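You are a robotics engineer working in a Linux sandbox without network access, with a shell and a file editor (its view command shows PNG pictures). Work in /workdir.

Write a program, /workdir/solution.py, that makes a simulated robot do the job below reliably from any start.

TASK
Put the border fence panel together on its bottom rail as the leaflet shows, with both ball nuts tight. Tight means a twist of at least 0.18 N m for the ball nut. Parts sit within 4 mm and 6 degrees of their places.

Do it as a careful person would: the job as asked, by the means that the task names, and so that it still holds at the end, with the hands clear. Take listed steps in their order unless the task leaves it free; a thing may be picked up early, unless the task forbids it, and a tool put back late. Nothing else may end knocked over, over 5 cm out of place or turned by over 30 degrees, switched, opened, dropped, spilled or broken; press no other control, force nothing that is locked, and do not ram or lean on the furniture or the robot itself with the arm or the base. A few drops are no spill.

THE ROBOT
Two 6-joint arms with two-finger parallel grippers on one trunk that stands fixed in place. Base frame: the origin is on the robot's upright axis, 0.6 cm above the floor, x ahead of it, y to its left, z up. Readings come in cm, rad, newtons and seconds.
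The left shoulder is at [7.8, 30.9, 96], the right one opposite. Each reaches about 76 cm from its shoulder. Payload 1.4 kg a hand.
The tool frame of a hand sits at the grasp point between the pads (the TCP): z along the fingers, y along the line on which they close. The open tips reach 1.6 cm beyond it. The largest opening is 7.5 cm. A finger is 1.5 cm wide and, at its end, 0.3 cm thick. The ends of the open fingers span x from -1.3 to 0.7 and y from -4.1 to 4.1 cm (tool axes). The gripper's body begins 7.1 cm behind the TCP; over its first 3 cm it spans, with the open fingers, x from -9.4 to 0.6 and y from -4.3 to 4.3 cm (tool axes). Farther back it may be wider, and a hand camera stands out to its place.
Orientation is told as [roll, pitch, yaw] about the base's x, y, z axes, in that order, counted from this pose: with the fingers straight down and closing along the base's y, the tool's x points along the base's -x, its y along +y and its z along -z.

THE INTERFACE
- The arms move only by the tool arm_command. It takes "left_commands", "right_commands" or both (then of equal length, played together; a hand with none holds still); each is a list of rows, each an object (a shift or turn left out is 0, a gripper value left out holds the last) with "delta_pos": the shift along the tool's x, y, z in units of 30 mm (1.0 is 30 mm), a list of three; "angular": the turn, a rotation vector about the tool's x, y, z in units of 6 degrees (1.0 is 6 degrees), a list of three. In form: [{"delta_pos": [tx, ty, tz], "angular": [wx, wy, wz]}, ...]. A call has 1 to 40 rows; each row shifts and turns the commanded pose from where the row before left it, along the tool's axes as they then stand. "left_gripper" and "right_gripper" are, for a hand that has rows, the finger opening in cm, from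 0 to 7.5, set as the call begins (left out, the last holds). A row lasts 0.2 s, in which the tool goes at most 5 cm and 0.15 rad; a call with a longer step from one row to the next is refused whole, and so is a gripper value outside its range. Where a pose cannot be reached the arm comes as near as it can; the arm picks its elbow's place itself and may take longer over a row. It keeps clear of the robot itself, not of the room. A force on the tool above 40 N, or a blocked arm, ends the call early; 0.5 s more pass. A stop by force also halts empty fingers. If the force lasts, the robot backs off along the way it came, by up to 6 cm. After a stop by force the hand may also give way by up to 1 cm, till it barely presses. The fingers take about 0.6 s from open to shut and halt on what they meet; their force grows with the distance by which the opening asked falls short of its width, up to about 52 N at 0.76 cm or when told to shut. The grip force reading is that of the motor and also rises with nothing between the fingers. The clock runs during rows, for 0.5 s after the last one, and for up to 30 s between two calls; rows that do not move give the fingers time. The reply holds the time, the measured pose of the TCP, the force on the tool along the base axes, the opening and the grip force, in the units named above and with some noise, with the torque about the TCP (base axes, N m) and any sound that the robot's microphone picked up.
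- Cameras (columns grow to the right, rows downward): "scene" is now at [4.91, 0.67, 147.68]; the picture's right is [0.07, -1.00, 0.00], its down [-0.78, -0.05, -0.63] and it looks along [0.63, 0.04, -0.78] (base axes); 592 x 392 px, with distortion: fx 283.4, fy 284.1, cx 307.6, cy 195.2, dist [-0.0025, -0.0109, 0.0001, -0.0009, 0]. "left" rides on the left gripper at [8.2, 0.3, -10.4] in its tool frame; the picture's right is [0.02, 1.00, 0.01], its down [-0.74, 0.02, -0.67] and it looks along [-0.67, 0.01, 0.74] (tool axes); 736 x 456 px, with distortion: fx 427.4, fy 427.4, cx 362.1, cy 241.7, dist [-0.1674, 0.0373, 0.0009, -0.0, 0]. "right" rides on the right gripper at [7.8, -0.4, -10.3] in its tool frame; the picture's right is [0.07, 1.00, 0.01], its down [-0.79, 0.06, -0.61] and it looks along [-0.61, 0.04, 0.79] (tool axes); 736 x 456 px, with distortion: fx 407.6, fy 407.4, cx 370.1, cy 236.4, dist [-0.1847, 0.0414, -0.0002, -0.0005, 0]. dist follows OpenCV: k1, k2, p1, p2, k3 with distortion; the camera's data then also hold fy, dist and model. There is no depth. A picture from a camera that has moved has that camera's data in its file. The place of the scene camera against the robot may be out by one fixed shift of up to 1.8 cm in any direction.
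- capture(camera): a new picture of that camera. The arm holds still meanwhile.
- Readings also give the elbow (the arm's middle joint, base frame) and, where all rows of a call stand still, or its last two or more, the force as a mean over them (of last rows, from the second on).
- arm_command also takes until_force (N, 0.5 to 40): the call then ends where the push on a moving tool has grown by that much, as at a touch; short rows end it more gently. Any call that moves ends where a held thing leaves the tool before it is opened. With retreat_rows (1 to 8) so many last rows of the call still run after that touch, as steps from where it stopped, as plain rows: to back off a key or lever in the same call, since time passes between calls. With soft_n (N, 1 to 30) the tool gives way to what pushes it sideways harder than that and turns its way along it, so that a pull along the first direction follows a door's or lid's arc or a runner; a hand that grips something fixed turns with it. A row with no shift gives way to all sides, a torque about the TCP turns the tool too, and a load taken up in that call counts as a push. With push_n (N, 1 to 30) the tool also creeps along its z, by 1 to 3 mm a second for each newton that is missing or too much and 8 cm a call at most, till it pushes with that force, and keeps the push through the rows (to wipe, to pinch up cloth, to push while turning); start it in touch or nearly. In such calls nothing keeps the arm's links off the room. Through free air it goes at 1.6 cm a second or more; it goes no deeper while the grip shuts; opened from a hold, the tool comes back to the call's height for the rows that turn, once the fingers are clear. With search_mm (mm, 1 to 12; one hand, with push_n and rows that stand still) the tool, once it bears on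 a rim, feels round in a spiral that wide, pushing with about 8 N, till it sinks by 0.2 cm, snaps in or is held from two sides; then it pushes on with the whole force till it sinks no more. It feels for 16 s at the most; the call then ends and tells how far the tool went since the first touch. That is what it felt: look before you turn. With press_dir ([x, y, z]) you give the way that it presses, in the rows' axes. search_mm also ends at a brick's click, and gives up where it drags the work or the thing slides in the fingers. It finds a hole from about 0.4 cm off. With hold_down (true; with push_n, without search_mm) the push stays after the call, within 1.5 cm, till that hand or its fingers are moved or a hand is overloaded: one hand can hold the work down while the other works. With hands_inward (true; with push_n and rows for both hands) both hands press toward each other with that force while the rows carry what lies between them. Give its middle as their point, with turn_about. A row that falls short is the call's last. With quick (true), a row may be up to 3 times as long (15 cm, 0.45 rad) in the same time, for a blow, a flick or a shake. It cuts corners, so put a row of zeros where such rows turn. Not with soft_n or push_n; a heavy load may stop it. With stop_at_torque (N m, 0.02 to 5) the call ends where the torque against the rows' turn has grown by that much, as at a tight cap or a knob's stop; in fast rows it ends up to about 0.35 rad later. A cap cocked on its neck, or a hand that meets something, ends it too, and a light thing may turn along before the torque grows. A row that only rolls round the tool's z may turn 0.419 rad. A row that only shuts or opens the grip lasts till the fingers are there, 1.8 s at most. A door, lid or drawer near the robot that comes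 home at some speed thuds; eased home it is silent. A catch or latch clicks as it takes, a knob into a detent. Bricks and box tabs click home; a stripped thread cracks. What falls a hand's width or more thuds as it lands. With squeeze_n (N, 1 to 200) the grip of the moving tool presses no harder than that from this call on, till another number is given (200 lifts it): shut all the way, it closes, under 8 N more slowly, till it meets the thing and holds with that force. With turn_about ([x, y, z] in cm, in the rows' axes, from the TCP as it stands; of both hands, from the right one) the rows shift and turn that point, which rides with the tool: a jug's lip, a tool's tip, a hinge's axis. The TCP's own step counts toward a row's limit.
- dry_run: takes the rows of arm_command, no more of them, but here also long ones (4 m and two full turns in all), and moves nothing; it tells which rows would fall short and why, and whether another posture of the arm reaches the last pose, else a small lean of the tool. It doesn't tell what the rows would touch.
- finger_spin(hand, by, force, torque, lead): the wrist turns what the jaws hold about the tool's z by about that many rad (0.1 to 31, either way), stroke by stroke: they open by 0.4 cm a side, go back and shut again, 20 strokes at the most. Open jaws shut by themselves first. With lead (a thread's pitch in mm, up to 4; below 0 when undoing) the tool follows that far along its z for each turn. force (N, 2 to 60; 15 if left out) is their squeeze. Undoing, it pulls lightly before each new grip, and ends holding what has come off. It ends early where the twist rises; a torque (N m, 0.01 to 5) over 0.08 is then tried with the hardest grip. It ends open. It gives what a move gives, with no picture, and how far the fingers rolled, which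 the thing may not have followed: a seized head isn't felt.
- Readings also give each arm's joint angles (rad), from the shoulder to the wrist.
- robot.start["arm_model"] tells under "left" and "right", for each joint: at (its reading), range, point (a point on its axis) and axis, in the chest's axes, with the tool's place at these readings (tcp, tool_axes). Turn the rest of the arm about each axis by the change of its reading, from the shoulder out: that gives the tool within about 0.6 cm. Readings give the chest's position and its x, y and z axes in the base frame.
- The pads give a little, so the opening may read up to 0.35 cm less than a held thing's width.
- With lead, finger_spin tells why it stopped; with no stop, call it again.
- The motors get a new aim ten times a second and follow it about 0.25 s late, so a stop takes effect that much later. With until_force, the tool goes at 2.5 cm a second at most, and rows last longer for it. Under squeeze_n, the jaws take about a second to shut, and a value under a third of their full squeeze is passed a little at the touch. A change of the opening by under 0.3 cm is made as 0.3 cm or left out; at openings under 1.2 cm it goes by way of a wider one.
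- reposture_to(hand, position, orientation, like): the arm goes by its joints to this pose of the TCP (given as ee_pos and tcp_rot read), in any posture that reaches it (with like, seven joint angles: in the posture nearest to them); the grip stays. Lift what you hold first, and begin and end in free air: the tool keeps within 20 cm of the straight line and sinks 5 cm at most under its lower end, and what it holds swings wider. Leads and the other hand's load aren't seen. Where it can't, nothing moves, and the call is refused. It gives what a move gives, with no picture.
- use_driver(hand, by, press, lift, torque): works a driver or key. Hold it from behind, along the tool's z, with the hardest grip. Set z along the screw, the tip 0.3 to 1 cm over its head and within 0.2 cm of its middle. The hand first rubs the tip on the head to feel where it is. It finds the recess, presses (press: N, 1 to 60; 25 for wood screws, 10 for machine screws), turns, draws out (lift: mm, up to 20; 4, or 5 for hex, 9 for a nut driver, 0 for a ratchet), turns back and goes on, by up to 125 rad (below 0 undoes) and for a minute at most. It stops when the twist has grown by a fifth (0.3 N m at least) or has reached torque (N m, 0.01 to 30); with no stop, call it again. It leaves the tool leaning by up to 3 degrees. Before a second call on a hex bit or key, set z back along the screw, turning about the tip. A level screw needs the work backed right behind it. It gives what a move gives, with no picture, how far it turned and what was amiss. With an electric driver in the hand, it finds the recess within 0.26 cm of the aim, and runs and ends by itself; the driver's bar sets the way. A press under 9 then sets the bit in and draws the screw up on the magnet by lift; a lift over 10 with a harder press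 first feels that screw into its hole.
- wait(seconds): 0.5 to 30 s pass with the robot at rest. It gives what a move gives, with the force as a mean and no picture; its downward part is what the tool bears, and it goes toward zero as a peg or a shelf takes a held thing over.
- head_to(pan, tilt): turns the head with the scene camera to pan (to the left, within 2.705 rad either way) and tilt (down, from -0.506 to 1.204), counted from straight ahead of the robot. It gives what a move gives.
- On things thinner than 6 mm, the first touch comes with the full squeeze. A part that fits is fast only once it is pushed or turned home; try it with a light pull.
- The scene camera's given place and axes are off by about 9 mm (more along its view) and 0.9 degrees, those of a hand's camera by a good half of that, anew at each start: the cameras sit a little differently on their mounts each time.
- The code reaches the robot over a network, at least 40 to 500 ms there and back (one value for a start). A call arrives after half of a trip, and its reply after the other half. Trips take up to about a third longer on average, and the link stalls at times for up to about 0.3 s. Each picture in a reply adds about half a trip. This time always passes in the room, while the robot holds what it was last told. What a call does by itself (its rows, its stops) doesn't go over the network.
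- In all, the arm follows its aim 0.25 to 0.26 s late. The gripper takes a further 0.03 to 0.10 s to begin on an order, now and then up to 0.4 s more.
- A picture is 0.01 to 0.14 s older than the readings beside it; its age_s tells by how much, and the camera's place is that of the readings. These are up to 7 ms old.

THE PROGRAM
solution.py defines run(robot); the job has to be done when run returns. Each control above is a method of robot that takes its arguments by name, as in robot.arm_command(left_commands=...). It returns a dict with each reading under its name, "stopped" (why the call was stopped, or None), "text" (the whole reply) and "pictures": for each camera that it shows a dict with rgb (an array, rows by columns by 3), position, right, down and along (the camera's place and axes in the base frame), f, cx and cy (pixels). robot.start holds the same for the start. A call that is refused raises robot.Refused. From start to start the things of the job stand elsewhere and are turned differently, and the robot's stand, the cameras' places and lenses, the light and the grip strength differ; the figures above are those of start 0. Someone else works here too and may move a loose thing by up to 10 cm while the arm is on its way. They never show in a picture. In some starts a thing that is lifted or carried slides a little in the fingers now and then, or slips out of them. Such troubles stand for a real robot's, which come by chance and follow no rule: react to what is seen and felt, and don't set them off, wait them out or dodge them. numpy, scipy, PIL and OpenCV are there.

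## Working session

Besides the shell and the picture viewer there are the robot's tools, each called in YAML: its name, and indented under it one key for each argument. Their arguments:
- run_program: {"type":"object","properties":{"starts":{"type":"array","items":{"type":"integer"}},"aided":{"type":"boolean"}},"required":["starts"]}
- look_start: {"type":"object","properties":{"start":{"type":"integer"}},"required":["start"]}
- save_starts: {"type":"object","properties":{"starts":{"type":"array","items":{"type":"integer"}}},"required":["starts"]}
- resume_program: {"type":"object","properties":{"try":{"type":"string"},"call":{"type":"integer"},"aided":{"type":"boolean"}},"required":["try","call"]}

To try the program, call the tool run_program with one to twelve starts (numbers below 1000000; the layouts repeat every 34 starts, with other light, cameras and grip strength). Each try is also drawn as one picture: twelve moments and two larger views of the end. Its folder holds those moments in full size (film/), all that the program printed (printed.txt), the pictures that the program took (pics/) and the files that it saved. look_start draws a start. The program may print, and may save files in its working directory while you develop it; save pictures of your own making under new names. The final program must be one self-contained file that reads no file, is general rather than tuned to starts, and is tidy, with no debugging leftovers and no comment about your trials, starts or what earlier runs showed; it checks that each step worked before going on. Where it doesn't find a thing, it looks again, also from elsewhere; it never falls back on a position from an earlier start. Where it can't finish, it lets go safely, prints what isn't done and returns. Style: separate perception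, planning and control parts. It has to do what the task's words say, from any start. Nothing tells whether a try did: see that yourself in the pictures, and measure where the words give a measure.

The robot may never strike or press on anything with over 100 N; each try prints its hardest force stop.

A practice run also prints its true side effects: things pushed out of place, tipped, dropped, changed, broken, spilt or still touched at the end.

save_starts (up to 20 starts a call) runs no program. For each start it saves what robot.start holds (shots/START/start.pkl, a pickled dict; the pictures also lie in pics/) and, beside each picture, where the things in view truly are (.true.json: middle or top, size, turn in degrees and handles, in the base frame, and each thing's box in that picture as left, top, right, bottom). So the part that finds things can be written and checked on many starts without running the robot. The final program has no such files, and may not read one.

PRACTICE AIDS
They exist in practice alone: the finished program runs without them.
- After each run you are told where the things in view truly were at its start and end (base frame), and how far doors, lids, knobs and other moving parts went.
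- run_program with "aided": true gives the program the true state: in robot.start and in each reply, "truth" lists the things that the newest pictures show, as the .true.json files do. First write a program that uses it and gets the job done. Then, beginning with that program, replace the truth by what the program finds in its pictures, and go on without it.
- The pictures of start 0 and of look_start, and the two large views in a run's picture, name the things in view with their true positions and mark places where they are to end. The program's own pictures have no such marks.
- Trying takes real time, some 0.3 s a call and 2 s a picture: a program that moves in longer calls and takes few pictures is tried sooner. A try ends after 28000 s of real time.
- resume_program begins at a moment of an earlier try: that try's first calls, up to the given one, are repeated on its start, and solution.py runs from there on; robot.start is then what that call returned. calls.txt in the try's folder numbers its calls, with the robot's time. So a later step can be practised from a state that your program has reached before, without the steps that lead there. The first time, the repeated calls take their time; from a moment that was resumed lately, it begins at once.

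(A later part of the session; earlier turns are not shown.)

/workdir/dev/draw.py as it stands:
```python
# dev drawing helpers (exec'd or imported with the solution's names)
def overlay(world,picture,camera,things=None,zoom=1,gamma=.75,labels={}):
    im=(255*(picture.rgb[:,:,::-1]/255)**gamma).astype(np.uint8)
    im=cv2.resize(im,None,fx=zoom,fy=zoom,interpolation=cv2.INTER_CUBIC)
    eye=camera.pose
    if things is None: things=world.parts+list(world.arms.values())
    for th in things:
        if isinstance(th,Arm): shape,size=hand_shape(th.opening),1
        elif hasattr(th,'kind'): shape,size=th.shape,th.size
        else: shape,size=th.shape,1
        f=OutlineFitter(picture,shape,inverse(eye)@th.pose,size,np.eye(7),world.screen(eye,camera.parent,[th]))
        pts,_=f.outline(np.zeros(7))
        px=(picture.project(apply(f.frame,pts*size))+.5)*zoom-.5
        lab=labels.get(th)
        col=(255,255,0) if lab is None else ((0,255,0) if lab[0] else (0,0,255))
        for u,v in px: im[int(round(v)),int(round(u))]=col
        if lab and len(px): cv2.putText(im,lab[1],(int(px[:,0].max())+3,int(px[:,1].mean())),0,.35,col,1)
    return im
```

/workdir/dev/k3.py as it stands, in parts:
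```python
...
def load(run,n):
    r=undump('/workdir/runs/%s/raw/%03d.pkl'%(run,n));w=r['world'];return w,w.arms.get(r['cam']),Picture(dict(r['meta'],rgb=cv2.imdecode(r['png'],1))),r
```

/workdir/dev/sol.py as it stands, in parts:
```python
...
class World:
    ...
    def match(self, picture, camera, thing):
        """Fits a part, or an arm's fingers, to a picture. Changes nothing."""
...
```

```bash
cd /workdir/dev; cat src/40_finder.py
```

```text
# =============================================================================
# Perception: finding things whose places are not known
# =============================================================================

CLOSE_VIEW = 42.0
LOOK_ALIKES = ((POST,), (PLAIN, TWISTED), (TOP_RAIL,), (FINIAL,), (SHOE, NUT))


def bench_grid(world, step, low=(14, -85), high=(95, 85)):
    """Points on the bench and its boards, as far as an arm can reach and a little more."""
    xs, ys = np.meshgrid(*(np.arange(first, last, step) for first, last in zip(low, high)))
    points = np.c_[xs.ravel(), ys.ravel(), np.zeros(xs.size)]
    points = points[np.hypot(points[:, 0] - 6, np.abs(points[:, 1]) - 30) < 90]
    points[:, 2] = world.support(points)
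    return points


@dataclass
class Guess:
    """Where a thing may be, with spreads in world axes about its middle, and what it stands in or on."""
    kind: Kind
    place: np.ndarray
    spread: tuple
    holder: Frame
    merit: float = 0.0


class Finder:
    """Searches one picture: first by colour, then by edges, and last by fitting the outline.

    The unknown parts are those that this picture has not borne out; they are looked for anew.
    """

    def __init__(self, world, picture, camera, unknown=()):
        self.world, self.picture, self.camera, self.unknown = world, picture, camera, list(unknown)
        self.is_close, self.to_eye = camera is not world.head, inverse(camera.pose)
        self.pixel = 1.15 * (camera.pose[2, 3] - world.bench + 4) / picture.focal
        self.edges = picture.edge_maps((0, 0), picture.valid.shape[::-1])
        self.warmth, self.masks = self._colours()

    def pixels(self, points):
        return self.picture.project(apply(self.to_eye, points))

    def cells(self, points):
        """Row and column of the points; those outside the picture fall on its rim."""
        pixels, (rows, columns) = self.pixels(points) + 0.5, self.picture.valid.shape
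        return pixels[..., 1].clip(0, rows - 1).astype(int), pixels[..., 0].clip(0, columns - 1).astype(int)

    def window(self, width):
        return np.ones((int(width / self.pixel) | 1,) * 2, np.uint8)

    def uncovered(self, boards=False):
        """Which pixels show neither the robot nor a known thing."""
        world, eye, mask = self.world, self.camera.pose, self.picture.valid.astype(np.uint8)
        solids = [apply(part.pose, solid * part.size) for part in world.parts if part not in self.unknown
                  for solid in part.shape.solids[int(part.kind in (RACK, BOARD) and not boards):]]
        solids += [apply(world.table.pose, list(itertools.product(*zip(low + (0, 2, 1), high - (0, 2, 3)))))
                   for low, high in world.clutter] + ROBOT_BODY.solids[:1]
        for arm in world.arms.values():
            solids += [apply(arm.pose, solid) for solid in hand_shape(arm.opening).solids]
            if arm is not self.camera.parent:
                solids += [centre + ring(0, radius + 0.5, sides=12) @ eye[:3, :3].T
                           for centre, radius in zip(*arm.spheres(arm.joints, arm.opening))]
        for solid in solids:
            if ((solid - eye[:3, 3]) @ eye[:3, 2]).min() > 1:
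                cv2.fillConvexPoly(mask, cv2.convexHull(np.round(self.pixels(solid)).astype(np.int32)), 0)
        return cv2.erode(mask, np.ones((3, 3), np.uint8)) > 0

    def _colours(self):
        """How warm each pixel is and which material it may show, judged against the colour of the bench."""
        rgb = cv2.GaussianBlur(self.picture.rgb, (0, 0), 0.7)
        spots = bench_grid(self.world, 1.0, (28, -60), (80, 60))
        if self.world.front is not None:
            spots = spots[(self.world.inside_boards(spots) < 0) & (self.world.inside_bench(spots) > 0)]
        samples = rgb[self.cells(spots)][self.uncovered()[self.cells(spots)]]
        red, green, blue = samples.T
        samples = samples[(green > 55) & (red < 1.45 * blue)]
        shade = rgb / (np.median(samples, axis=0) if len(samples) > 20 else np.median(rgb)) + 0.03
        red, green, blue = np.moveaxis(shade, 2, 0)
        light, warmth = shade.mean(axis=2), (red - blue) / (red + blue)
        purple = cv2.GaussianBlur((red + blue - 2 * green) / (3 * light), (0, 0), 0.7)
        darkness = light / cv2.morphologyEx(light, cv2.MORPH_CLOSE, self.window(9))
        glow = warmth - cv2.morphologyEx(warmth, cv2.MORPH_OPEN, self.window(5))
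        iron = ((darkness < 0.75) & (warmth < 0.12)) | ((darkness < 0.5) & (warmth < 0.3))
        return warmth, {
            "iron": iron, "steel": iron | ((purple > 0.012) & (warmth < 0.15) & (light < 1.3)),
            "brass": (warmth > 0.3) & (glow > 0.07) & (purple < 0.05), "wood": warmth > 0.14,
            "paper": cv2.erode(darkness, self.window(8)) < 0.75,
            "bench": (np.abs(warmth) < 0.08) & (darkness > 0.6) & (light > 0.35)}

    def colour_shares(self, spots, offsets, mask, least):
        """Which spots have enough of these offsets on the mask: 1 is right, -1 wrong and 0 covered."""
        index, right, wrong = np.arange(len(spots)), np.zeros(len(spots)), np.zeros(len(spots))
        for some in np.split(offsets, (1, 4)):
            values = mask[self.cells(spots[index, None] + some)]
            right[index] += (values > 0).sum(axis=1)
            wrong[index] += (values < 0).sum(axis=1)
            index = index[wrong[index] <= 2 + right[index]]
        shares = right / (right + wrong + 1)
        return np.where((right > 0.35 * len(offsets)) & (shares > least), shares, 0)

    def edge_merits(self, kind, turned, spots, edges):
        """How well the outline of a thing with these axes meets the picture's edges at each spot."""
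        size, merits = self.world.size_of(kind), np.zeros(len(spots))
        tiles = np.floor(spots[:, :2] / (90 * self.pixel)) @ (1, 1000)
        for tile in np.unique(tiles):
            some = spots[tiles == tile]
            seen = self.to_eye @ shift(*some.mean(axis=0)) @ turned
            points, normals = OutlineFitter(self.picture, kind.shape, seen, size, np.eye(7), Screen()).outline(np.zeros(7))
            if len(points) > 15:
                few = np.searchsorted(np.cumsum(emphasis(normals)), np.linspace(0.01, 0.99, 50))
                ways = np.round(np.arctan2(normals[few, 1], normals[few, 0]) / np.pi * EDGE_DIRECTIONS).astype(int)
                cells = self.cells(some[:, None] + apply(turned, points[few] * size))
                merits[tiles == tile] = edges[(ways % EDGE_DIRECTIONS, *cells)].mean(axis=1)
        return merits

    def spots_for(self, kind, step):
        spots, eye = bench_grid(self.world, step), self.camera.pose[:3, 3]
        if kind in LOOSE_KINDS:
            spots = spots[self.world.inside_bench(spots) > -0.5]
            for leaflet in self.world.of_kind(LEAFLET):
                along, back, _ = apply(inverse(leaflet.pose), spots).T
                spots = spots[(np.abs(along) > 19) | (back < 0)]
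        else:
            spots[:, 2] = self.world.bench
            if kind is not BOTTOM_RAIL:
                spots = spots[norm(spots - self.world.rail.centre) < 48]
        return spots[norm(spots - eye) < CLOSE_VIEW + kind.shape.extent.max() / 2] if self.is_close else spots

    def guesses(self, kind, leaning, most):
        """The likeliest places for a thing of this kind that rests with this lean."""
        world, size = self.world, self.world.size_of(kind)
        rest = kind.resting(leaning, size)
        length = np.abs(rest[:2, :3] * kind.shape.extent).max()
        step = max(0.3, length / 45)
        turn_step = min(2 * step / length, 0.3 if self.is_close else 0.4)
        if kind.period > np.pi:
            yaws = heading(world.rail.pose) + np.arange(-0.6, 0.6, turn_step)
        else:
            yaws = np.arange(0, kind.period if np.sin(leaning) < 0.1 else 2 * np.pi, turn_step) - np.pi
        mask = np.where(self.masks[kind.material], 1, -1).astype(np.int8) * self.uncovered(kind is BOARD)
        edges = np.array([cv2.dilate(each, self.window(1.3 * step)) for each in self.edges])
        spots = self.spots_for(kind, step) + 0.6 * UP * (kind is TOP_RAIL)
        near_material = cv2.dilate((mask > 0).astype(np.uint8), self.window(1 + length / 10))
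        spots = spots[near_material[self.cells(spots + apply(rest, kind.shape.centre * size))] > 0]
        found = [np.zeros((0, 5))]
        for yaw in yaws:
            turned = turn(Z, yaw) @ rest
            shares = self.colour_shares(spots, apply(turned, kind.shape.core * size), mask, 0.6)
            good = np.flatnonzero(shares)
            merits = self.edge_merits(kind, turned, spots[good], edges) + 0.3 * shares[good]
            found.append(np.c_[spots[good], np.full(len(good), yaw), merits])
        found, chosen = np.concatenate(found), []
        while len(found) and len(chosen) < most and found[:, 4].max() > 0.45:
            best = found[found[:, 4].argmax()]
            chosen.append(best)
            is_crowded = sum(norm(each[:2] - best[:2]) < 2 for each in chosen) > self.is_close
            is_alike = is_crowded | (np.abs(wrap(found[:, 3] - best[3], np.ptp(yaws) + turn_step)) < 1.5 * turn_step)
            found = found[~((norm(found[:, :2] - best[:2]) < 2) & is_alike)]
        return [Guess(kind, shift(*each[:3]) @ turn(Z, each[3]) @ rest,
                      self.spread_at(kind, each[:3], step, turn_step), world.table) for each in chosen]

    def spread_at(self, kind, spot, step, turn_step):
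        """Small things may lean on a board's edge, and the top rail on whatever is under it."""
        height, tilt = 0.03, 0.003
        if kind is TOP_RAIL:
            height, tilt = 0.6, 0.05
        elif kind is LEAFLET:
            tilt = 0.03
        elif kind in SMALL_KINDS:
            height, tilt = (0.35, 0.17) if abs(self.world.inside_boards(spot)) < 2 else (0.04, 0.015)
        return step, step, height, tilt, tilt, 0.6 * turn_step

    def over_edge(self, guess):
        """The same guess, but tipped over the edge of the nearest board."""
        world, eye, foot = self.world, self.camera.pose[:3, 3], guess.place[:3, 3]
        inward = unit(world.inside_boards(foot + np.eye(3)) - world.inside_boards(foot - np.eye(3)))
        foot = eye + (foot - eye) * (world.bench + 0.55 - eye[Z]) / (foot - eye)[Z]
        place = shift(*foot) @ from_twist(np.r_[0, 0, 0, 0.42 * np.cross(inward, UP)]) @ pose(guess.place[:3, :3])
        return Guess(guess.kind, place, (0.35, 0.35, 0.1, 0.07, 0.07, 0.25), guess.holder)

    def hunch_guesses(self, kind):
        """Where a lost part may have stayed behind. What is let go of over its seat may hang above that."""
        height = {NUT: 0.6, FINIAL: 0.4, TOP_RAIL: 1.5, **dict.fromkeys(BARS, 1.0)}.get(kind, 0.05)
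        spread = (0.4, 0.4, height, 0.03, 0.03, 0.5 / kind.shape.extent[0])
        return [Guess(kind, place, spread, self.world.rail) for lost, place in self.world.hunches if lost is kind]

    def rack_guesses(self, kind):
        holes = [(x, 0) for x in RACK_POSTS] if kind is POST else [(x, RACK_DEPTH) for x in RACK_PICKETS]
        return [Guess(kind, rack.pose @ shift(*self.world.size * np.r_[hole, RACK_FLOOR]),
                      (0.15, 0.15, 0.05, 0.006, 0.006, 0.01), rack) for rack in self.world.of_kind(RACK) for hole in holes]

    def all_guesses(self, kinds, fallen=False):
        """Guesses for things as they are laid out, or for bars that have fallen over."""
        for kind in kinds:
            may_lie = kind not in BARS and (self.is_close or kind is not SHOE)
            for leaning in kind.leans if fallen else (0, *kind.leans * may_lie):
                for guess in self.guesses(kind, leaning, 2 + 2 * kind.count):
                    yield guess
                    if kind is SHOE and not leaning and abs(self.world.inside_boards(guess.place[:3, 3])) < 2:
                        yield self.over_edge(guess)
            if not fallen:
                yield from self.hunch_guesses(kind) + (self.rack_guesses(kind) if kind in BARS else [])

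    def share_in_view(self, part):
        return self.world.share_in_view(self.picture, self.camera.pose, self.camera.parent, part, self.unknown)

    def share_on_material(self, part, mask=True):
        points = apply(part.pose, part.shape.core * self.world.size)
        return (self.masks[part.kind.material] & mask)[self.cells(points)].mean()

    def is_gone(self, part, mask=True):
        """Whether the picture clearly shows that nothing of the kind is where the part should be."""
        is_near = not self.is_close or norm(part.centre - self.camera.pose[:3, 3]) < CLOSE_VIEW
        return is_near and self.share_in_view(part) > 0.8 and self.share_on_material(part, mask) < 0.15

    def block_redness(self, rack):
        """How much redder the blocks of a rack in this pose look than its board."""
        rows = [(0, RACK_TOP), (RACK_DEPTH, RACK_TOP), (-6, BOARD_THICKNESS), (-9, BOARD_THICKNESS)]
        points = np.array([(x, y, z) for y, z in rows for x in np.linspace(-6.5, 6.5, 20)])
        red, green, _ = self.picture.rgb[self.cells(apply(rack, points * self.world.size))].T
        blocks, board = np.percentile(((red - green) / (red + green + 1)).reshape(2, -1), 70, axis=1)
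        return blocks - board

    def has_room(self, guess, centre, others):
        """Whether a thing with this middle keeps out of the other parts, and out of the rack's blocks."""
        for rack in self.world.of_kind(RACK):
            spot, boxes = apply(inverse(rack.pose), centre)[:2] / rack.size, rack.shape.boxes[1:, :, :2]
            if guess.holder is not rack and ((boxes[:, 0] < spot) & (spot < boxes[:, 1])).all(axis=1).any():
                return False
        return all(norm((centre - other.centre)[:2]) > 0.42 * (guess.kind.width + other.kind.width) for other in others)

    def try_out(self, guess, least=np.inf):
        """Fits a guess and notes its merit. With enough of it, the thing joins the world."""
        world, kind = self.world, guess.kind
        others = [other for other in world.of_kind(*[kind] if guess.holder is world.rail else LOOSE_KINDS)
                  if other not in self.unknown and not other.is_held]
        part = Part(world, kind, guess.place, guess.holder)
        part.loosen(guess.spread, shift(*part.centre))
        share = self.share_in_view(part)
        fit = world.match(self.picture, self.camera, part) if share > (0.5 if self.is_close else 0.3) else None
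        guess.merit = 0
        if fit and fit.shown > 0.4:
            centre = apply(part.pose @ from_twist(fit.change), part.shape.centre * world.size)
            if kind in FIXTURES or self.has_room(guess, centre, others):
                is_fallen = lean(guess.place) > 0.5 and not (kind is NUT and lean(guess.place) > 1)
                oddness = 2 * is_fallen + (kind in BARS and guess.holder is world.table) + (guess.holder is world.rail)
                guess.merit = fit.merit - 0.2 * (1 - fit.shown) - 0.06 * oddness
        if fit and kind is RACK:
            guess.merit += np.clip(5 * self.block_redness(part.pose @ from_twist(fit.change)), 0, 0.3) - 0.3
        if guess.merit < least:
            return world.forget(part)
        if guess.holder is world.table:
            part.loosen((8, 8, 0, 0, 0, 0.3 * (kind in FIXTURES)), shift(*part.centre))
        if self.is_close or kind is TOP_RAIL:
            part.note_sighting(self.camera)
        if part.certainty and kind not in (LEAFLET, BOARD):
            return world.accept(fit)
        return world.tie(part, self.camera, fit)

    def lacks(self, kinds):
        """From afar, look-alikes are only told apart by their number, and one too many is kept in mind."""
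        known = [part for part in self.world.of_kind(*kinds) if part not in self.unknown]
        spare = SHOE in kinds and not self.is_close and self.world.missing(*kinds) > 0
        return len(known) < sum(kind.count for kind in kinds) + spare

    def find(self, kinds, guesses, least):
        """Adopts the best of the guesses, as long as the kit lacks things of these kinds."""
        guesses = list(guesses) if self.lacks(kinds) else []
        for guess in guesses:
            self.try_out(guess)
        for guess in sorted(guesses, key=lambda each: -each.merit):
            if guess.merit > least and self.lacks([guess.kind] if self.is_close else kinds):
                self.try_out(guess, least)
        self.to_eye = inverse(self.camera.pose)

    def find_front(self):
        """The bench's front edge, which runs close before the boards, as a frame with x along it and y onto the bench."""
        yaws, gaps = (each.ravel() for each in np.meshgrid(np.arange(-0.6, 0.6, 0.01), np.arange(12, 40, 0.3)))
        frames = self.world.rail.pose @ turn(Z, yaws) @ shift(y=-gaps)
        oddness = 0.004 * gaps
        for board in self.world.of_kind(RACK, BOARD):
            corners = apply(board.pose, board.shape.solids[0] * board.size)
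            margins = ((corners - frames[:, None, :3, 3]) * frames[:, None, :3, Y]).sum(axis=2).min(axis=1)
            oddness += 0.05 * np.maximum(np.abs(margins - 5.5) - 5, 0)
        along, inward, _, middle = np.moveaxis(frames[:, None, :3], -1, 0)
        line = middle + along * np.linspace(-62, 62, 50)[:, None]
        run = self.pixels(line[:, 30]) - self.pixels(line[:, 20])
        ways = np.round(np.arctan2(run[:, 0], -run[:, 1]) / np.pi * EDGE_DIRECTIONS).astype(int) % EDGE_DIRECTIONS
        on_bench = sum(self.masks["bench"][self.cells(line + depth * inward)] for depth in (1, 2.5, 4.5)) / 3
        shown = self.uncovered()[self.cells(line)]
        contrast = norm(self.picture.rgb[self.cells(line + inward)] - self.picture.rgb[self.cells(line - inward)])
        merits = self.edges[(ways[:, None], *self.cells(line))] * on_bench ** 2 * contrast / (contrast + 15)
        return frames[np.argmax((merits * shown).sum(axis=1) / (shown.sum(axis=1) + 8) - oddness)]

    def _trace_side(self, board, frame, side, slack, shown):
        """How far the board reaches toward one side of a frame, and how clearly its edge shows there."""
        size, (low, high) = self.world.size, board.shape.boxes[0, :, :2]
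        reach, ahead, _, behind = np.roll(np.r_[high, -low], -side) * size
        frame = frame @ turn(Z, side * QUARTER)
        height = BOARD_THICKNESS * size * (apply(inverse(frame), self.camera.pose[:3, 3])[0] < reach)
        outs = np.arange(reach - slack, reach + slack, 0.08)
        points = apply(frame, shift(outs[:, None], np.linspace(1.5 - behind, ahead - 1.5, 30), height)[..., :3, 3])
        inner, outer, beyond = (self.picture.sample(self.pixels(points + out * frame[:3, 0]), self.warmth)
                                for out in (-1.5 * self.pixel, 1.5 * self.pixel, 4.0))
        usable = shown[self.cells(points)]
        steps = (inner - np.abs(outer)).clip(0, 0.4) * (outer < 0.6 * inner) * np.where(beyond < 0.6 * inner, 1, 0.4)
        steps = (steps * usable).sum(axis=1) / (usable.sum(axis=1) + 6)
        return (outs[steps.argmax()] if steps.max() > 0.07 else reach) / size, steps.max()

    def trace_boards(self, slack):
        """Finds the edges of the boards, whose sizes vary, within this distance of where they are thought to be."""
        shown = self.uncovered()
        for board in self.world.of_kind(RACK, BOARD):
            yaws = np.arange(-0.2, 0.2, 0.01) if board.kind is BOARD and not self.is_close else [0.0]
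            sides = np.array([[self._trace_side(board, board.pose @ turn(Z, yaw), side, slack, shown)
                               for side in range(4)] for yaw in yaws])
            best = sides[..., 1].sum(axis=1).argmax()
            board.correct([0, 0, 0, 0, 0, yaws[best]])
            if board.kind is RACK:
                sides[best, ::2, 0] = RACK.shape.extent[0] / 2
            board.shape = board_shape(sides[best, :, 0], board.kind is RACK)

    def find_fixtures(self):
        world = self.world
        for kind in FIXTURES:
            if world.missing(kind) and (world.rail or kind is BOTTOM_RAIL):
                self.find([kind], self.guesses(kind, 0, 4), 0.2 if kind is LEAFLET else 0.3)
            world.rail = next(iter(world.of_kind(BOTTOM_RAIL)), None)
        if world.front is None and not world.missing(*FIXTURES):
            self.trace_boards(7)
            world.front = self.find_front()
            self.find_clutter()

    def find_clutter(self):
        """Notes the cloths, which are all that is large, warm in colour and not a board."""
        cloth = (self.masks["wood"] & self.uncovered(boards=True)).astype(np.uint8)
        cloth = cv2.morphologyEx(cv2.morphologyEx(cloth, cv2.MORPH_CLOSE, self.window(1.5)), cv2.MORPH_OPEN, self.window(5))
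        spots = bench_grid(self.world, 2.5)
        spots = spots[(cloth[self.cells(spots + 2 * UP)] > 0) & (np.abs(spots[:, 1]) > 15)]
        for x in np.unique(spots[:, 0]):
            ys = np.sort(spots[spots[:, 0] == x, 1])
            for run in np.split(ys, np.flatnonzero(np.diff(ys) > 3) + 1):
                self.world.clutter.append((np.r_[x - 1.2, run[0] - 0.5, 0], np.r_[x + 1.2, run[-1] + 0.5, 6]))

    def find_parts(self):
        """Finds what the kit lacks, and drops the suspects that this explains or refutes."""
        world, least = self.world, 0.62 if self.is_close else 0.5
        for part in world.suspects if not self.is_close else []:
            world.forget(part)
        for kinds in LOOK_ALIKES:
            if kinds[0] in BARS:
                self.find(kinds, (guess for kind in kinds for guess in self.rack_guesses(kind)), least + 0.06)
        for kinds in LOOK_ALIKES:
            self.find(kinds, self.all_guesses(kinds), least)
            standing = [part for part in world.of_kind(*kinds) if lean(part.pose) < 0.5]
            if kinds[0] in BARS and len(standing) < sum(kind.count for kind in kinds):
                self.find(kinds, self.all_guesses(kinds, fallen=True), least)
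        unexplained = self.uncovered()
        for part in self.unknown:
            heirs = [other for other in world.of_kind(*LOOSE_KINDS)
                     if other not in self.unknown and norm(other.centre - part.centre) < 2.5]
            for heir in heirs:
                heir.setbacks = part.setbacks
            if heirs or self.is_gone(part, unexplained):
                world.forget(part)
        world.hunches = [hunch for hunch in world.hunches if world.missing(hunch[0])]
        for part in world.unsure:
            kinds = next(kinds for kinds in LOOK_ALIKES if part.kind in kinds)
            if not world.missing(*([part.kind] if part.certainty else kinds)):
                world.forget(part)
```

```bash
cd /workdir/dev; ./R 042_start14 0 75 "" 170 | head -90; cat k3.py; cat g2.py; cat e7.py; cat build.py
```

```text
[6 24] pic 1 left d0.00/2.71 hand:0.86/4
[9 31] pic 2 left d1.47/2.03 bo:0.94/5 hand:0.94/4
[12 37] pic 3 left d0.01/0.56 !bo:0.27/13 hand:0.87/3
[15 43] pic 4 left d0.00/0.51 !bo:0.43/9 hand:0.90/2
[18 51] pic 5 right d0.00/2.14 hand:0.78/8
[21 60] pic 6 right d0.00/1.29 !bo:0.41/8 hand:0.91/1
[24 66] pic 7 right d0.00/1.42 !bo:0.38/27 hand:0.89/3
[27 72] pic 8 right d0.00/1.53 !bo:0.36/25 hand:0.79/1
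[30 82] pic 9 left d0.00/0.68 !bo:0.36/16
[33 100] pic 10 left d0.06/0.74 !ba:0.62/3 po:0.98/3 po:0.84/1 pl:0.96/5 tw:0.74/1 sh:0.97/3 sh:0.93/4 sh:0.85/6
[36 109] pic 11 left d0.27/0.45 ba:0.78/13 po:0.95/4 po:0.93/2 pl:0.94/3 tw:0.87/3 sh:0.97/7 sh:0.83/0 tw:0.87/1
[39 119] pic 12 left d0.00/0.31 !bo:0.37/20
[43 129] pic 14 right d3.48/1.09 bo:0.86/28 !pu:0.45/8 pu:0.99/1 fi:0.92/22 fi:0.88/16 nu:0.95/9
[46 143] pic 15 right d0.28/0.52 pu:1.00/4 fi:0.84/5 nu:0.95/15 fi:0.74/5 nu:0.77/4
[49 153] pic 16 left d0.00/0.45 !bo:0.49/24
[53 166] pic 18 left d0.00/0.42 !bo:0.65/30
[57 176] pic 20 left d0.14/0.22 ba:0.79/8 po:0.85/4 po:0.89/11 tw:0.96/1 sh:0.79/8 tw:0.84/2 pl:0.94/1
[60 187] pic 21 right d0.00/0.53 !bo:0.43/17
[64 197] pic 23 right d0.00/0.47 !bo:0.28/16
[71 221] pic 26 right d0.00/0.44 !bo:0.49/11
[75 234] pic 28 right d0.08/0.43 fi:0.91/2 pu:0.98/27 fi:0.82/2 fi:0.92/2 nu:0.90/1
from sol import *
import sys
def load(run,n):
    r=undump('/workdir/runs/%s/raw/%03d.pkl'%(run,n));w=r['world'];return w,w.arms.get(r['cam']),Picture(dict(r['meta'],rgb=cv2.imdecode(r['png'],1))),r
# replays the pictures of a run through Eyes with a fresh world
import sys
from rawlib import *
class D:
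    def rest(s,a):pass
def replay(run,last=99,out='/workdir/tmp/r'):
    st=int(run.split('start')[1]);s=pickle.load(open(f'/workdir/shots/{st}/start.pkl','rb'));w=World()
    for h in SIDES: w.arms[h]=Arm(w,h,s,s['pictures'][h])
    e=Eyes(None,w,D());os.system(f'rm -rf {out}{st}; mkdir -p {out}{st}');lg=open(f'{out}{st}/log','w')
    for i,f in enumerate(sorted(glob.glob(f'/workdir/runs/{run}/raw/*.pkl'))[:last]):
        d=undump(f);m=dict(d['meta']);m['rgb']=cv2.imdecode(d['png'],1);pic=Picture(m);e.capture=lambda n:pic;H.labels={};H.i=i
        for h,a in w.arms.items():
            b=d['world'].arms[h];a._renew_jitter(abs(a.joints-b.joints));a.joints,a.command,a.opening=b.joints,b.command,b.opening
        if d['cam']=='scene': e.overview();cam=w.head
        else: a=w.arms[d['cam']];(e.glance(a,w.rail,a) if i<9 else e.look(a));cam=a.camera
        cv2.imwrite(f'{out}{st}/p%03d.jpg'%i,overlay(w,pic,cam,labels=H.labels,zoom=1 if d['cam']!='scene' else 2))
        print(i,d['cam'],*['%s%s:%s'%('!'*(not v[0]),k.kind.name.split()[-1][:3] if hasattr(k,'kind') else 'hand',v[1]) for k,v in H.labels.items() if k in w.members],file=lg)
    print(st,audit(w,saved_truth(st)),[b.shape.extent[:2] for b in w.of_kind(RACK,BOARD)],flush=True);return w
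if __name__=='__main__':
    for r in sys.argv[2:]: replay(r,int(sys.argv[1]))
import traceback
def run(robot):
    robot=Spy(robot);stop=ARGS[0];most=int(ARGS[1])
    if len(ARGS)>2:
        j=restore('/workdir/runs/'+[a for a in ARGS[2].split(',') if 'start%d/'%start_no() in a][0]);H.world=j.world
        for k,v in dict(part=None,bound_for=(),idle_steps=0).items(): j.__dict__.setdefault(k,v)
        j.setbacks=0
        if len(ARGS)>3: exec(ARGS[3],dict(globals(),j=j,w=j.world))
    else:
        j=Job(robot);H.world=j.world
        if not any(j.attempt(j.prepare) for _ in range(3)): return
        checkpoint(j,'prepared')
        if start_no()%34<22: log('AUDIT',audit(j.world,saved_truth(start_no()%34)))
    w=j.world
    try:
      while not (open_seats(w) and stop in open_seats(w)[0].kind.name) and j.setbacks<most and j.idle_steps<3 and j.attempt(j.step) is not False:
        checkpoint(j,'')
      checkpoint(j,'end')
      j.stand_clear()
      if stop=='none': j.report()
    except Exception: log(traceback.format_exc())
    flush_overlay()
import glob,sys,os
src=''.join(open(f).read() for f in sorted(glob.glob('/workdir/dev/src/*.py')))
open('/workdir/dev/sol.py','w').write(src+"\nexec(open('/workdir/dev/hooks.py').read())\n")
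if len(sys.argv)>1:
    if sys.argv[1]=='final': open('/workdir/solution.py','w').write(src)
    else: open('/workdir/solution.py','w').write("import sys\nsys.path.insert(0,'/workdir/dev')\nimport sol\nfrom sol import *\nARGS=%r\n"%sys.argv[2:]+open('/workdir/dev/'+sys.argv[1]).read())
```

```bash
cd /workdir/dev; cat sh2.py; grep -n "scene" /workdir/runs/042_start14/calls.txt | head -8 | cut -c1-100; OMP_NUM_THREADS=1 python3 - <<E
from k3 import *
for n in range(0,30):
    try:
        w,a,p,r=load('042_start14',n)
    except Exception as e: continue
    if r['cam']=='scene':
        f=w.match(p,w.head,w.rail); print(n,f and (round(f.merit,2),round(f.shown,2)),w.rail.centre)
E
```

```text
# sh2.py cols width run:idx ... (raw pictures; idx+o for overlay)
import sys,cv2,glob,numpy as np
from sol import *
cols,wd=int(sys.argv[1]),int(sys.argv[2]);ims=[]
for a in sys.argv[3:]:
    r,i=a.split(':');o=i.endswith('o');i=int(i.strip('o'))
    if o: im=cv2.imread(glob.glob('/workdir/runs/%s/p%03d_*'%(r,i))[0])
    else: im=cv2.imdecode(undump('/workdir/runs/%s/raw/%03d.pkl'%(r,i))['png'],1)[...,::-1]
    im=cv2.resize(np.ascontiguousarray(im),(wd,wd*456//736),interpolation=cv2.INTER_AREA);im=(255*(im/255)**.75).astype(np.uint8);cv2.putText(im,a,(3,14),0,.45,(0,255,255),1);ims.append(im)
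while len(ims)%cols: ims.append(ims[0]*0)
cv2.imwrite('/workdir/tmp/a.png',np.vstack([np.hstack(ims[i:i+cols]) for i in range(0,len(ims),cols)]))Traceback (most recent call last):
  File "<stdin>", line 7, in <module>
  File "<string>", line 67, in _match
  File "/workdir/dev/sol.py", line 1171, in match
    rows = np.r_[self.relative_rows(thing, camera), np.zeros((1, len(self.covariance)))]
                 ~~~~~~~~~~~~~~~~~~^^^^^^^^^^^^^^^
  File "/workdir/dev/sol.py", line 1105, in relative_rows
    return frame.sensitivity() - adjoint(inverse(frame.pose) @ reference.pose) @ reference.sensitivity()
           ^^^^^^^^^^^^^^^^^
AttributeError: 'NoneType' object has no attribute 'sensitivity'
```

```bash
cd /workdir/dev; cat hooks.py | cut -c1-220; OMP_NUM_THREADS=1 python3 - <<E
from k3 import *
for n in range(1,40):
    try:
        w,a,p,r=load('042_start14',n)
    except Exception as e: continue
    if r['cam']=='scene':
        f=w.match(p,w.head,w.rail); print(n,f and (round(f.merit,2),round(f.shown,2)),w.rail.centre)
E
python3 sh2.py 2 736 042_start14:0 042_start14:13o 042_start14:17o 042_start14:19o
```

```text
# dev hooks: logging, overlays, checkpoints. Exec'd inside the solution's namespace.
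import pickle,time,os,copy
np.set_printoptions(precision=2,suppress=True,linewidth=200)
exec(open('/workdir/dev/draw.py').read());exec(open('/workdir/dev/lay.py').read())
class H: calls=0;t=0;n=0;truth=[];labels={};world=None;shot=None;verbose=False;t0=time.time();pic=None;cam=None;reply=None
def log(*a):
    if '/runs/' not in os.getcwd(): return print(*a)
    with open('log.txt','a') as f: print('[%d %.0f]'%(H.calls,H.t),*a,file=f)
ALLK={k.name:k for k in list(globals().values()) if isinstance(k,Kind)}
ALLS=[s for st in LEAFLET_STEPS for s in st]
class Pk(pickle.Pickler):
    def persistent_id(s,o):
        if isinstance(o,Kind): return o.name
        if isinstance(o,Spy): return '@robot'
        if isinstance(o,Seat): return ALLS.index(o)
        if isinstance(o,Picture): return ('@pic',o.meta)
class Upk(pickle.Unpickler):
    def persistent_load(s,i):
        if isinstance(i,int): return ALLS[i]
        if isinstance(i,tuple): m=dict(i[1]);m['rgb']=np.zeros(m['shape'],np.uint8);return Picture(m)
        return getattr(H,'robot',None) if i=='@robot' else ALLK[i]
def dump(o,f):
    with open(f,'wb') as h: Pk(h).dump(o)
def migrate(w):
    for a in w.arms.values():
        if len(a.errors)==5:
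            at=a.slot.start+24;C=np.insert(np.insert(w.covariance,[at]*6,0,0),[at]*6,0,1);C[at:at+6,at:at+6]=np.eye(6)*.03**2;w.covariance=C;a.errors=np.insert(a.errors,4,0,0)
            for m in w.members:
                if m.slot.start>a.slot.start: m.slot=slice(m.slot.start+6,m.slot.stop+6)
            a.slot=slice(a.slot.start,a.slot.stop+6)
def undump(f):
    o=Upk(open(f,'rb')).load();w=o.get('world') if isinstance(o,dict) else getattr(o[0],'world',None) if isinstance(o,tuple) else None
    if w: migrate(w)
    return o
_pi=Picture.__init__
def _pinit(s,shot): _pi(s,shot);s.meta={k:v for k,v in shot.items() if k!='rgb'};s.meta['shape']=shot['rgb'].shape
Picture.__init__=_pinit
def flush_overlay():
    if H.pic is not None and H.world is not None:
        im=overlay(H.world,H.pic,H.cam,labels=H.labels,zoom=1 if H.pic.rgb.shape[1]>700 else 2)
        cv2.imwrite('p%03d_%d%s.jpg'%(H.n-1,H.calls,H.name[0]),im,[1,92])
        inn=''
        if H.name!='scene' and H.world.rail and getattr(H,'rel',None) is not None: inn='d%.2f/%.2f'%(norm((inverse(H.world.rail.pose)@H.world.arms[H.name].pose)[:3,3]-H.rel[0]),H.rel[1])
        log('pic',H.n-1,H.name,inn,' '.join('%s%s:%s'%('' if v[0] else '!',k.kind.name.replace('picket ','').replace('bud ','').replace('ball ','').replace('end ','')[:2] if hasattr(k,'kind') else 'hand',v[1]) for k,v in
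    H.pic=None;H.labels={}
class Spy:
    def __init__(s,r): s.r=r;s.start=r.start;s.Refused=r.Refused;H.robot=s;H.truth=r.start.get('truth') or []
    def __getattr__(s,name):
        def f(**kw):
            flush_overlay();H.calls+=1
            try: r=getattr(s.r,name)(**kw)
            except s.Refused as e: log('REFUSED',e);raise
            H.t=r.get('time',H.t);H.reply=r
            if r.get('truth'): H.truth=r['truth']
            if name=='capture':
                sh=r['pictures'][kw['camera']];H.name=kw['camera'];os.makedirs('raw',exist_ok=True);H.rel=None
                if H.name!='scene' and H.world and H.world.rail: a=H.world.arms[H.name];H.rel=(inverse(H.world.rail.pose)@a.pose)[:3,3],np.trace(H.world.doubt(a,H.world.rail,a.pose[:3,3]))**.5
                dump(dict(meta={k:v for k,v in sh.items() if k!='rgb'},png=cv2.imencode('.jpg',sh['rgb'],[1,97,cv2.IMWRITE_JPEG_SAMPLING_FACTOR,cv2.IMWRITE_JPEG_SAMPLING_FACTOR_444])[1],world=H.world,truth=H.truth,cam=kw
            else:
                extra=[l for l in r['text'].split('head pan')[-1].split('\n')[1:] if l.strip() and not l.startswith(('truth','stops so'))]
                extra+=[l for l in r['text'].split('\n') if 'out of reach' in l]
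                if r.get('stopped') or extra: log('!!',name,r.get('stopped'),' | '.join(extra)[:400])
            return r
        return f
_m=World.match
def _match(s,picture,camera,thing,*a,**k):
    f=_m(s,picture,camera,thing,*a,**k);H.pic,H.cam,H.world=picture,camera,s
    if f: H.labels[thing]=(False,'%.2f/%.0f'%(f.support,f.surprise));f.thing=thing
    return f
World.match=_match
_a=World.accept
def _accept(s,f): _a(s,f);H.labels[f.thing]=(True,'%.2f/%.0f'%(f.support,f.surprise))
World.accept=_accept
_s=Driver.settle
def _settle(s,arm,tool,point,tol,*a,**k):
    c=H.calls;rid=apply(inverse(arm.pose),point);e0=apply(tool,rid)-point;r=_s(s,arm,tool,point,tol,*a,**k)
    log('   settle',H.calls-c,'%.2f'%r,e0,'->',apply(tool,rid)-apply(arm.pose,rid),'F',arm.force);return r
Driver.settle=_settle
_p=Driver.play
def _play(s,arm,*a,**k):
    r=_p(s,arm,*a,**k)
    with open('joints.txt','a') as f: print(H.calls,'%.1f'%H.t,arm.name,arm.load.kind.name.replace(' ','_') if arm.load else '-',arm.opening,*['%.4f'%x for x in np.r_[arm.joints,arm.command-arm.joints,s.trails[arm].ways,
    return r
Driver.play=_play
def true_of(part):
    c=[t for t in H.truth if t['name']==part.kind.name]
    return min(c,key=lambda t:norm(np.array(t['centre'])-part.centre),default=None)
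def rel_truth(part):
    t,r=true_of(part),true_of(part.world.rail)
    if not t or not r: return 'no truth'
    yaw=wrap(r['yaw']*DEG+QUARTER,np.pi)-QUARTER;R=shift(*r['centre'][:2],r['foot_top_z'][0])@turn(Z,yaw);k=r['size'][0]/32
    return 'true %s yaw %.0f tilt %s | believed %s yaw %.1f lean %.1f'%(apply(inverse(R),t['centre'])/k,wrap(t['yaw']*DEG-yaw,QUARTER)/DEG,t['tilt'],apply(inverse(part.world.rail.pose),part.centre)/part.world.size,wrap(h
def checkpoint(obj,tag):
    flush_overlay();dump((obj,H.calls,H.n),'ck_%d.pkl'%H.calls);log('CHECKPOINT',tag,'real %.0fs'%(time.time()-H.t0))
def restore(f):
    obj,H.calls,H.n=undump(f)
    for p in obj.world.parts:
        if p.seat: p.seat=next(s for s in ALLS if s.kind is p.kind and s.x==p.seat.x)
    obj.may_skip=getattr(obj,"may_skip",False);return obj

def audit(w,tr):
    r=[t for t in tr if t['name']=='bottom rail'][0];yaw=wrap(r['yaw']*DEG+QUARTER,np.pi)-QUARTER
    T=shift(*r['centre'][:2],r['foot_top_z'][0])@turn(Z,yaw)@inverse(w.rail.pose);out=[];used=set();worst=0
    for t in tr:
        p=min(w.of_kind(BOTTOM_RAIL,*LOOSE_KINDS),key=lambda p:norm(apply(T,p.centre)-t['centre']));dd=norm(apply(T,p.centre)-t['centre'])
        if dd>2: out.append('MISS %s %s'%(t['name'],np.round(t['centre'][:2])));continue
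        used.add(p);worst=max(worst,dd);dy=wrap(heading(T@p.pose)-t['yaw']*DEG,p.kind.period)/DEG
        if p.kind.name!=t['name']: out.append('%s as %s'%(t['name'],p.kind.name+'?'*(2-p.certainty)))
        elif abs(lean(p.pose)/DEG-t['tilt'])>6 or abs(dy)>8 or p.certainty<2: out.append('%s%s lean %.0f/%s dyaw %.0f'%(t['name'],'?'*(2-p.certainty),lean(p.pose)/DEG,t['tilt'],dy))
    out+=['+%s%s%s %.0f'%(p.kind.name.split()[-1],'?'*(2-p.certainty),p.centre[:2].round(),lean(p.pose)/DEG) for p in w.parts if p not in used and p.kind not in FIXTURES]
    return 'k %.3f/%.3f worst %.1f; '%(w.size,r['size'][0]/32,worst)+'; '.join(out)
def start_no(): return int(os.getcwd().split('start')[-1].split('_')[0])
13 (np.float64(0.39), np.float64(0.43)) [55.1   6.29 75.66]
17 None [58.38  5.85 75.91]
19 (np.float64(0.52), np.float64(1.0)) [58.36  5.86 75.96]
22 (np.float64(0.93), np.float64(0.86)) [61.09  6.71 76.15]
24 (np.float64(0.9), np.float64(0.5)) [61.14  6.66 76.14]
25 (np.float64(0.92), np.float64(1.0)) [61.13  6.74 76.14]
27 (np.float64(0.93), np.float64(1.0)) [61.13  6.74 76.14]
32 (np.float64(0.93), np.float64(1.0)) [61.15  6.67 76.18]
34 (np.float64(0.92), np.float64(1.0)) [61.15  6.67 76.18]
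36 (np.float64(0.93), np.float64(1.0)) [61.14  6.66 76.19]
```

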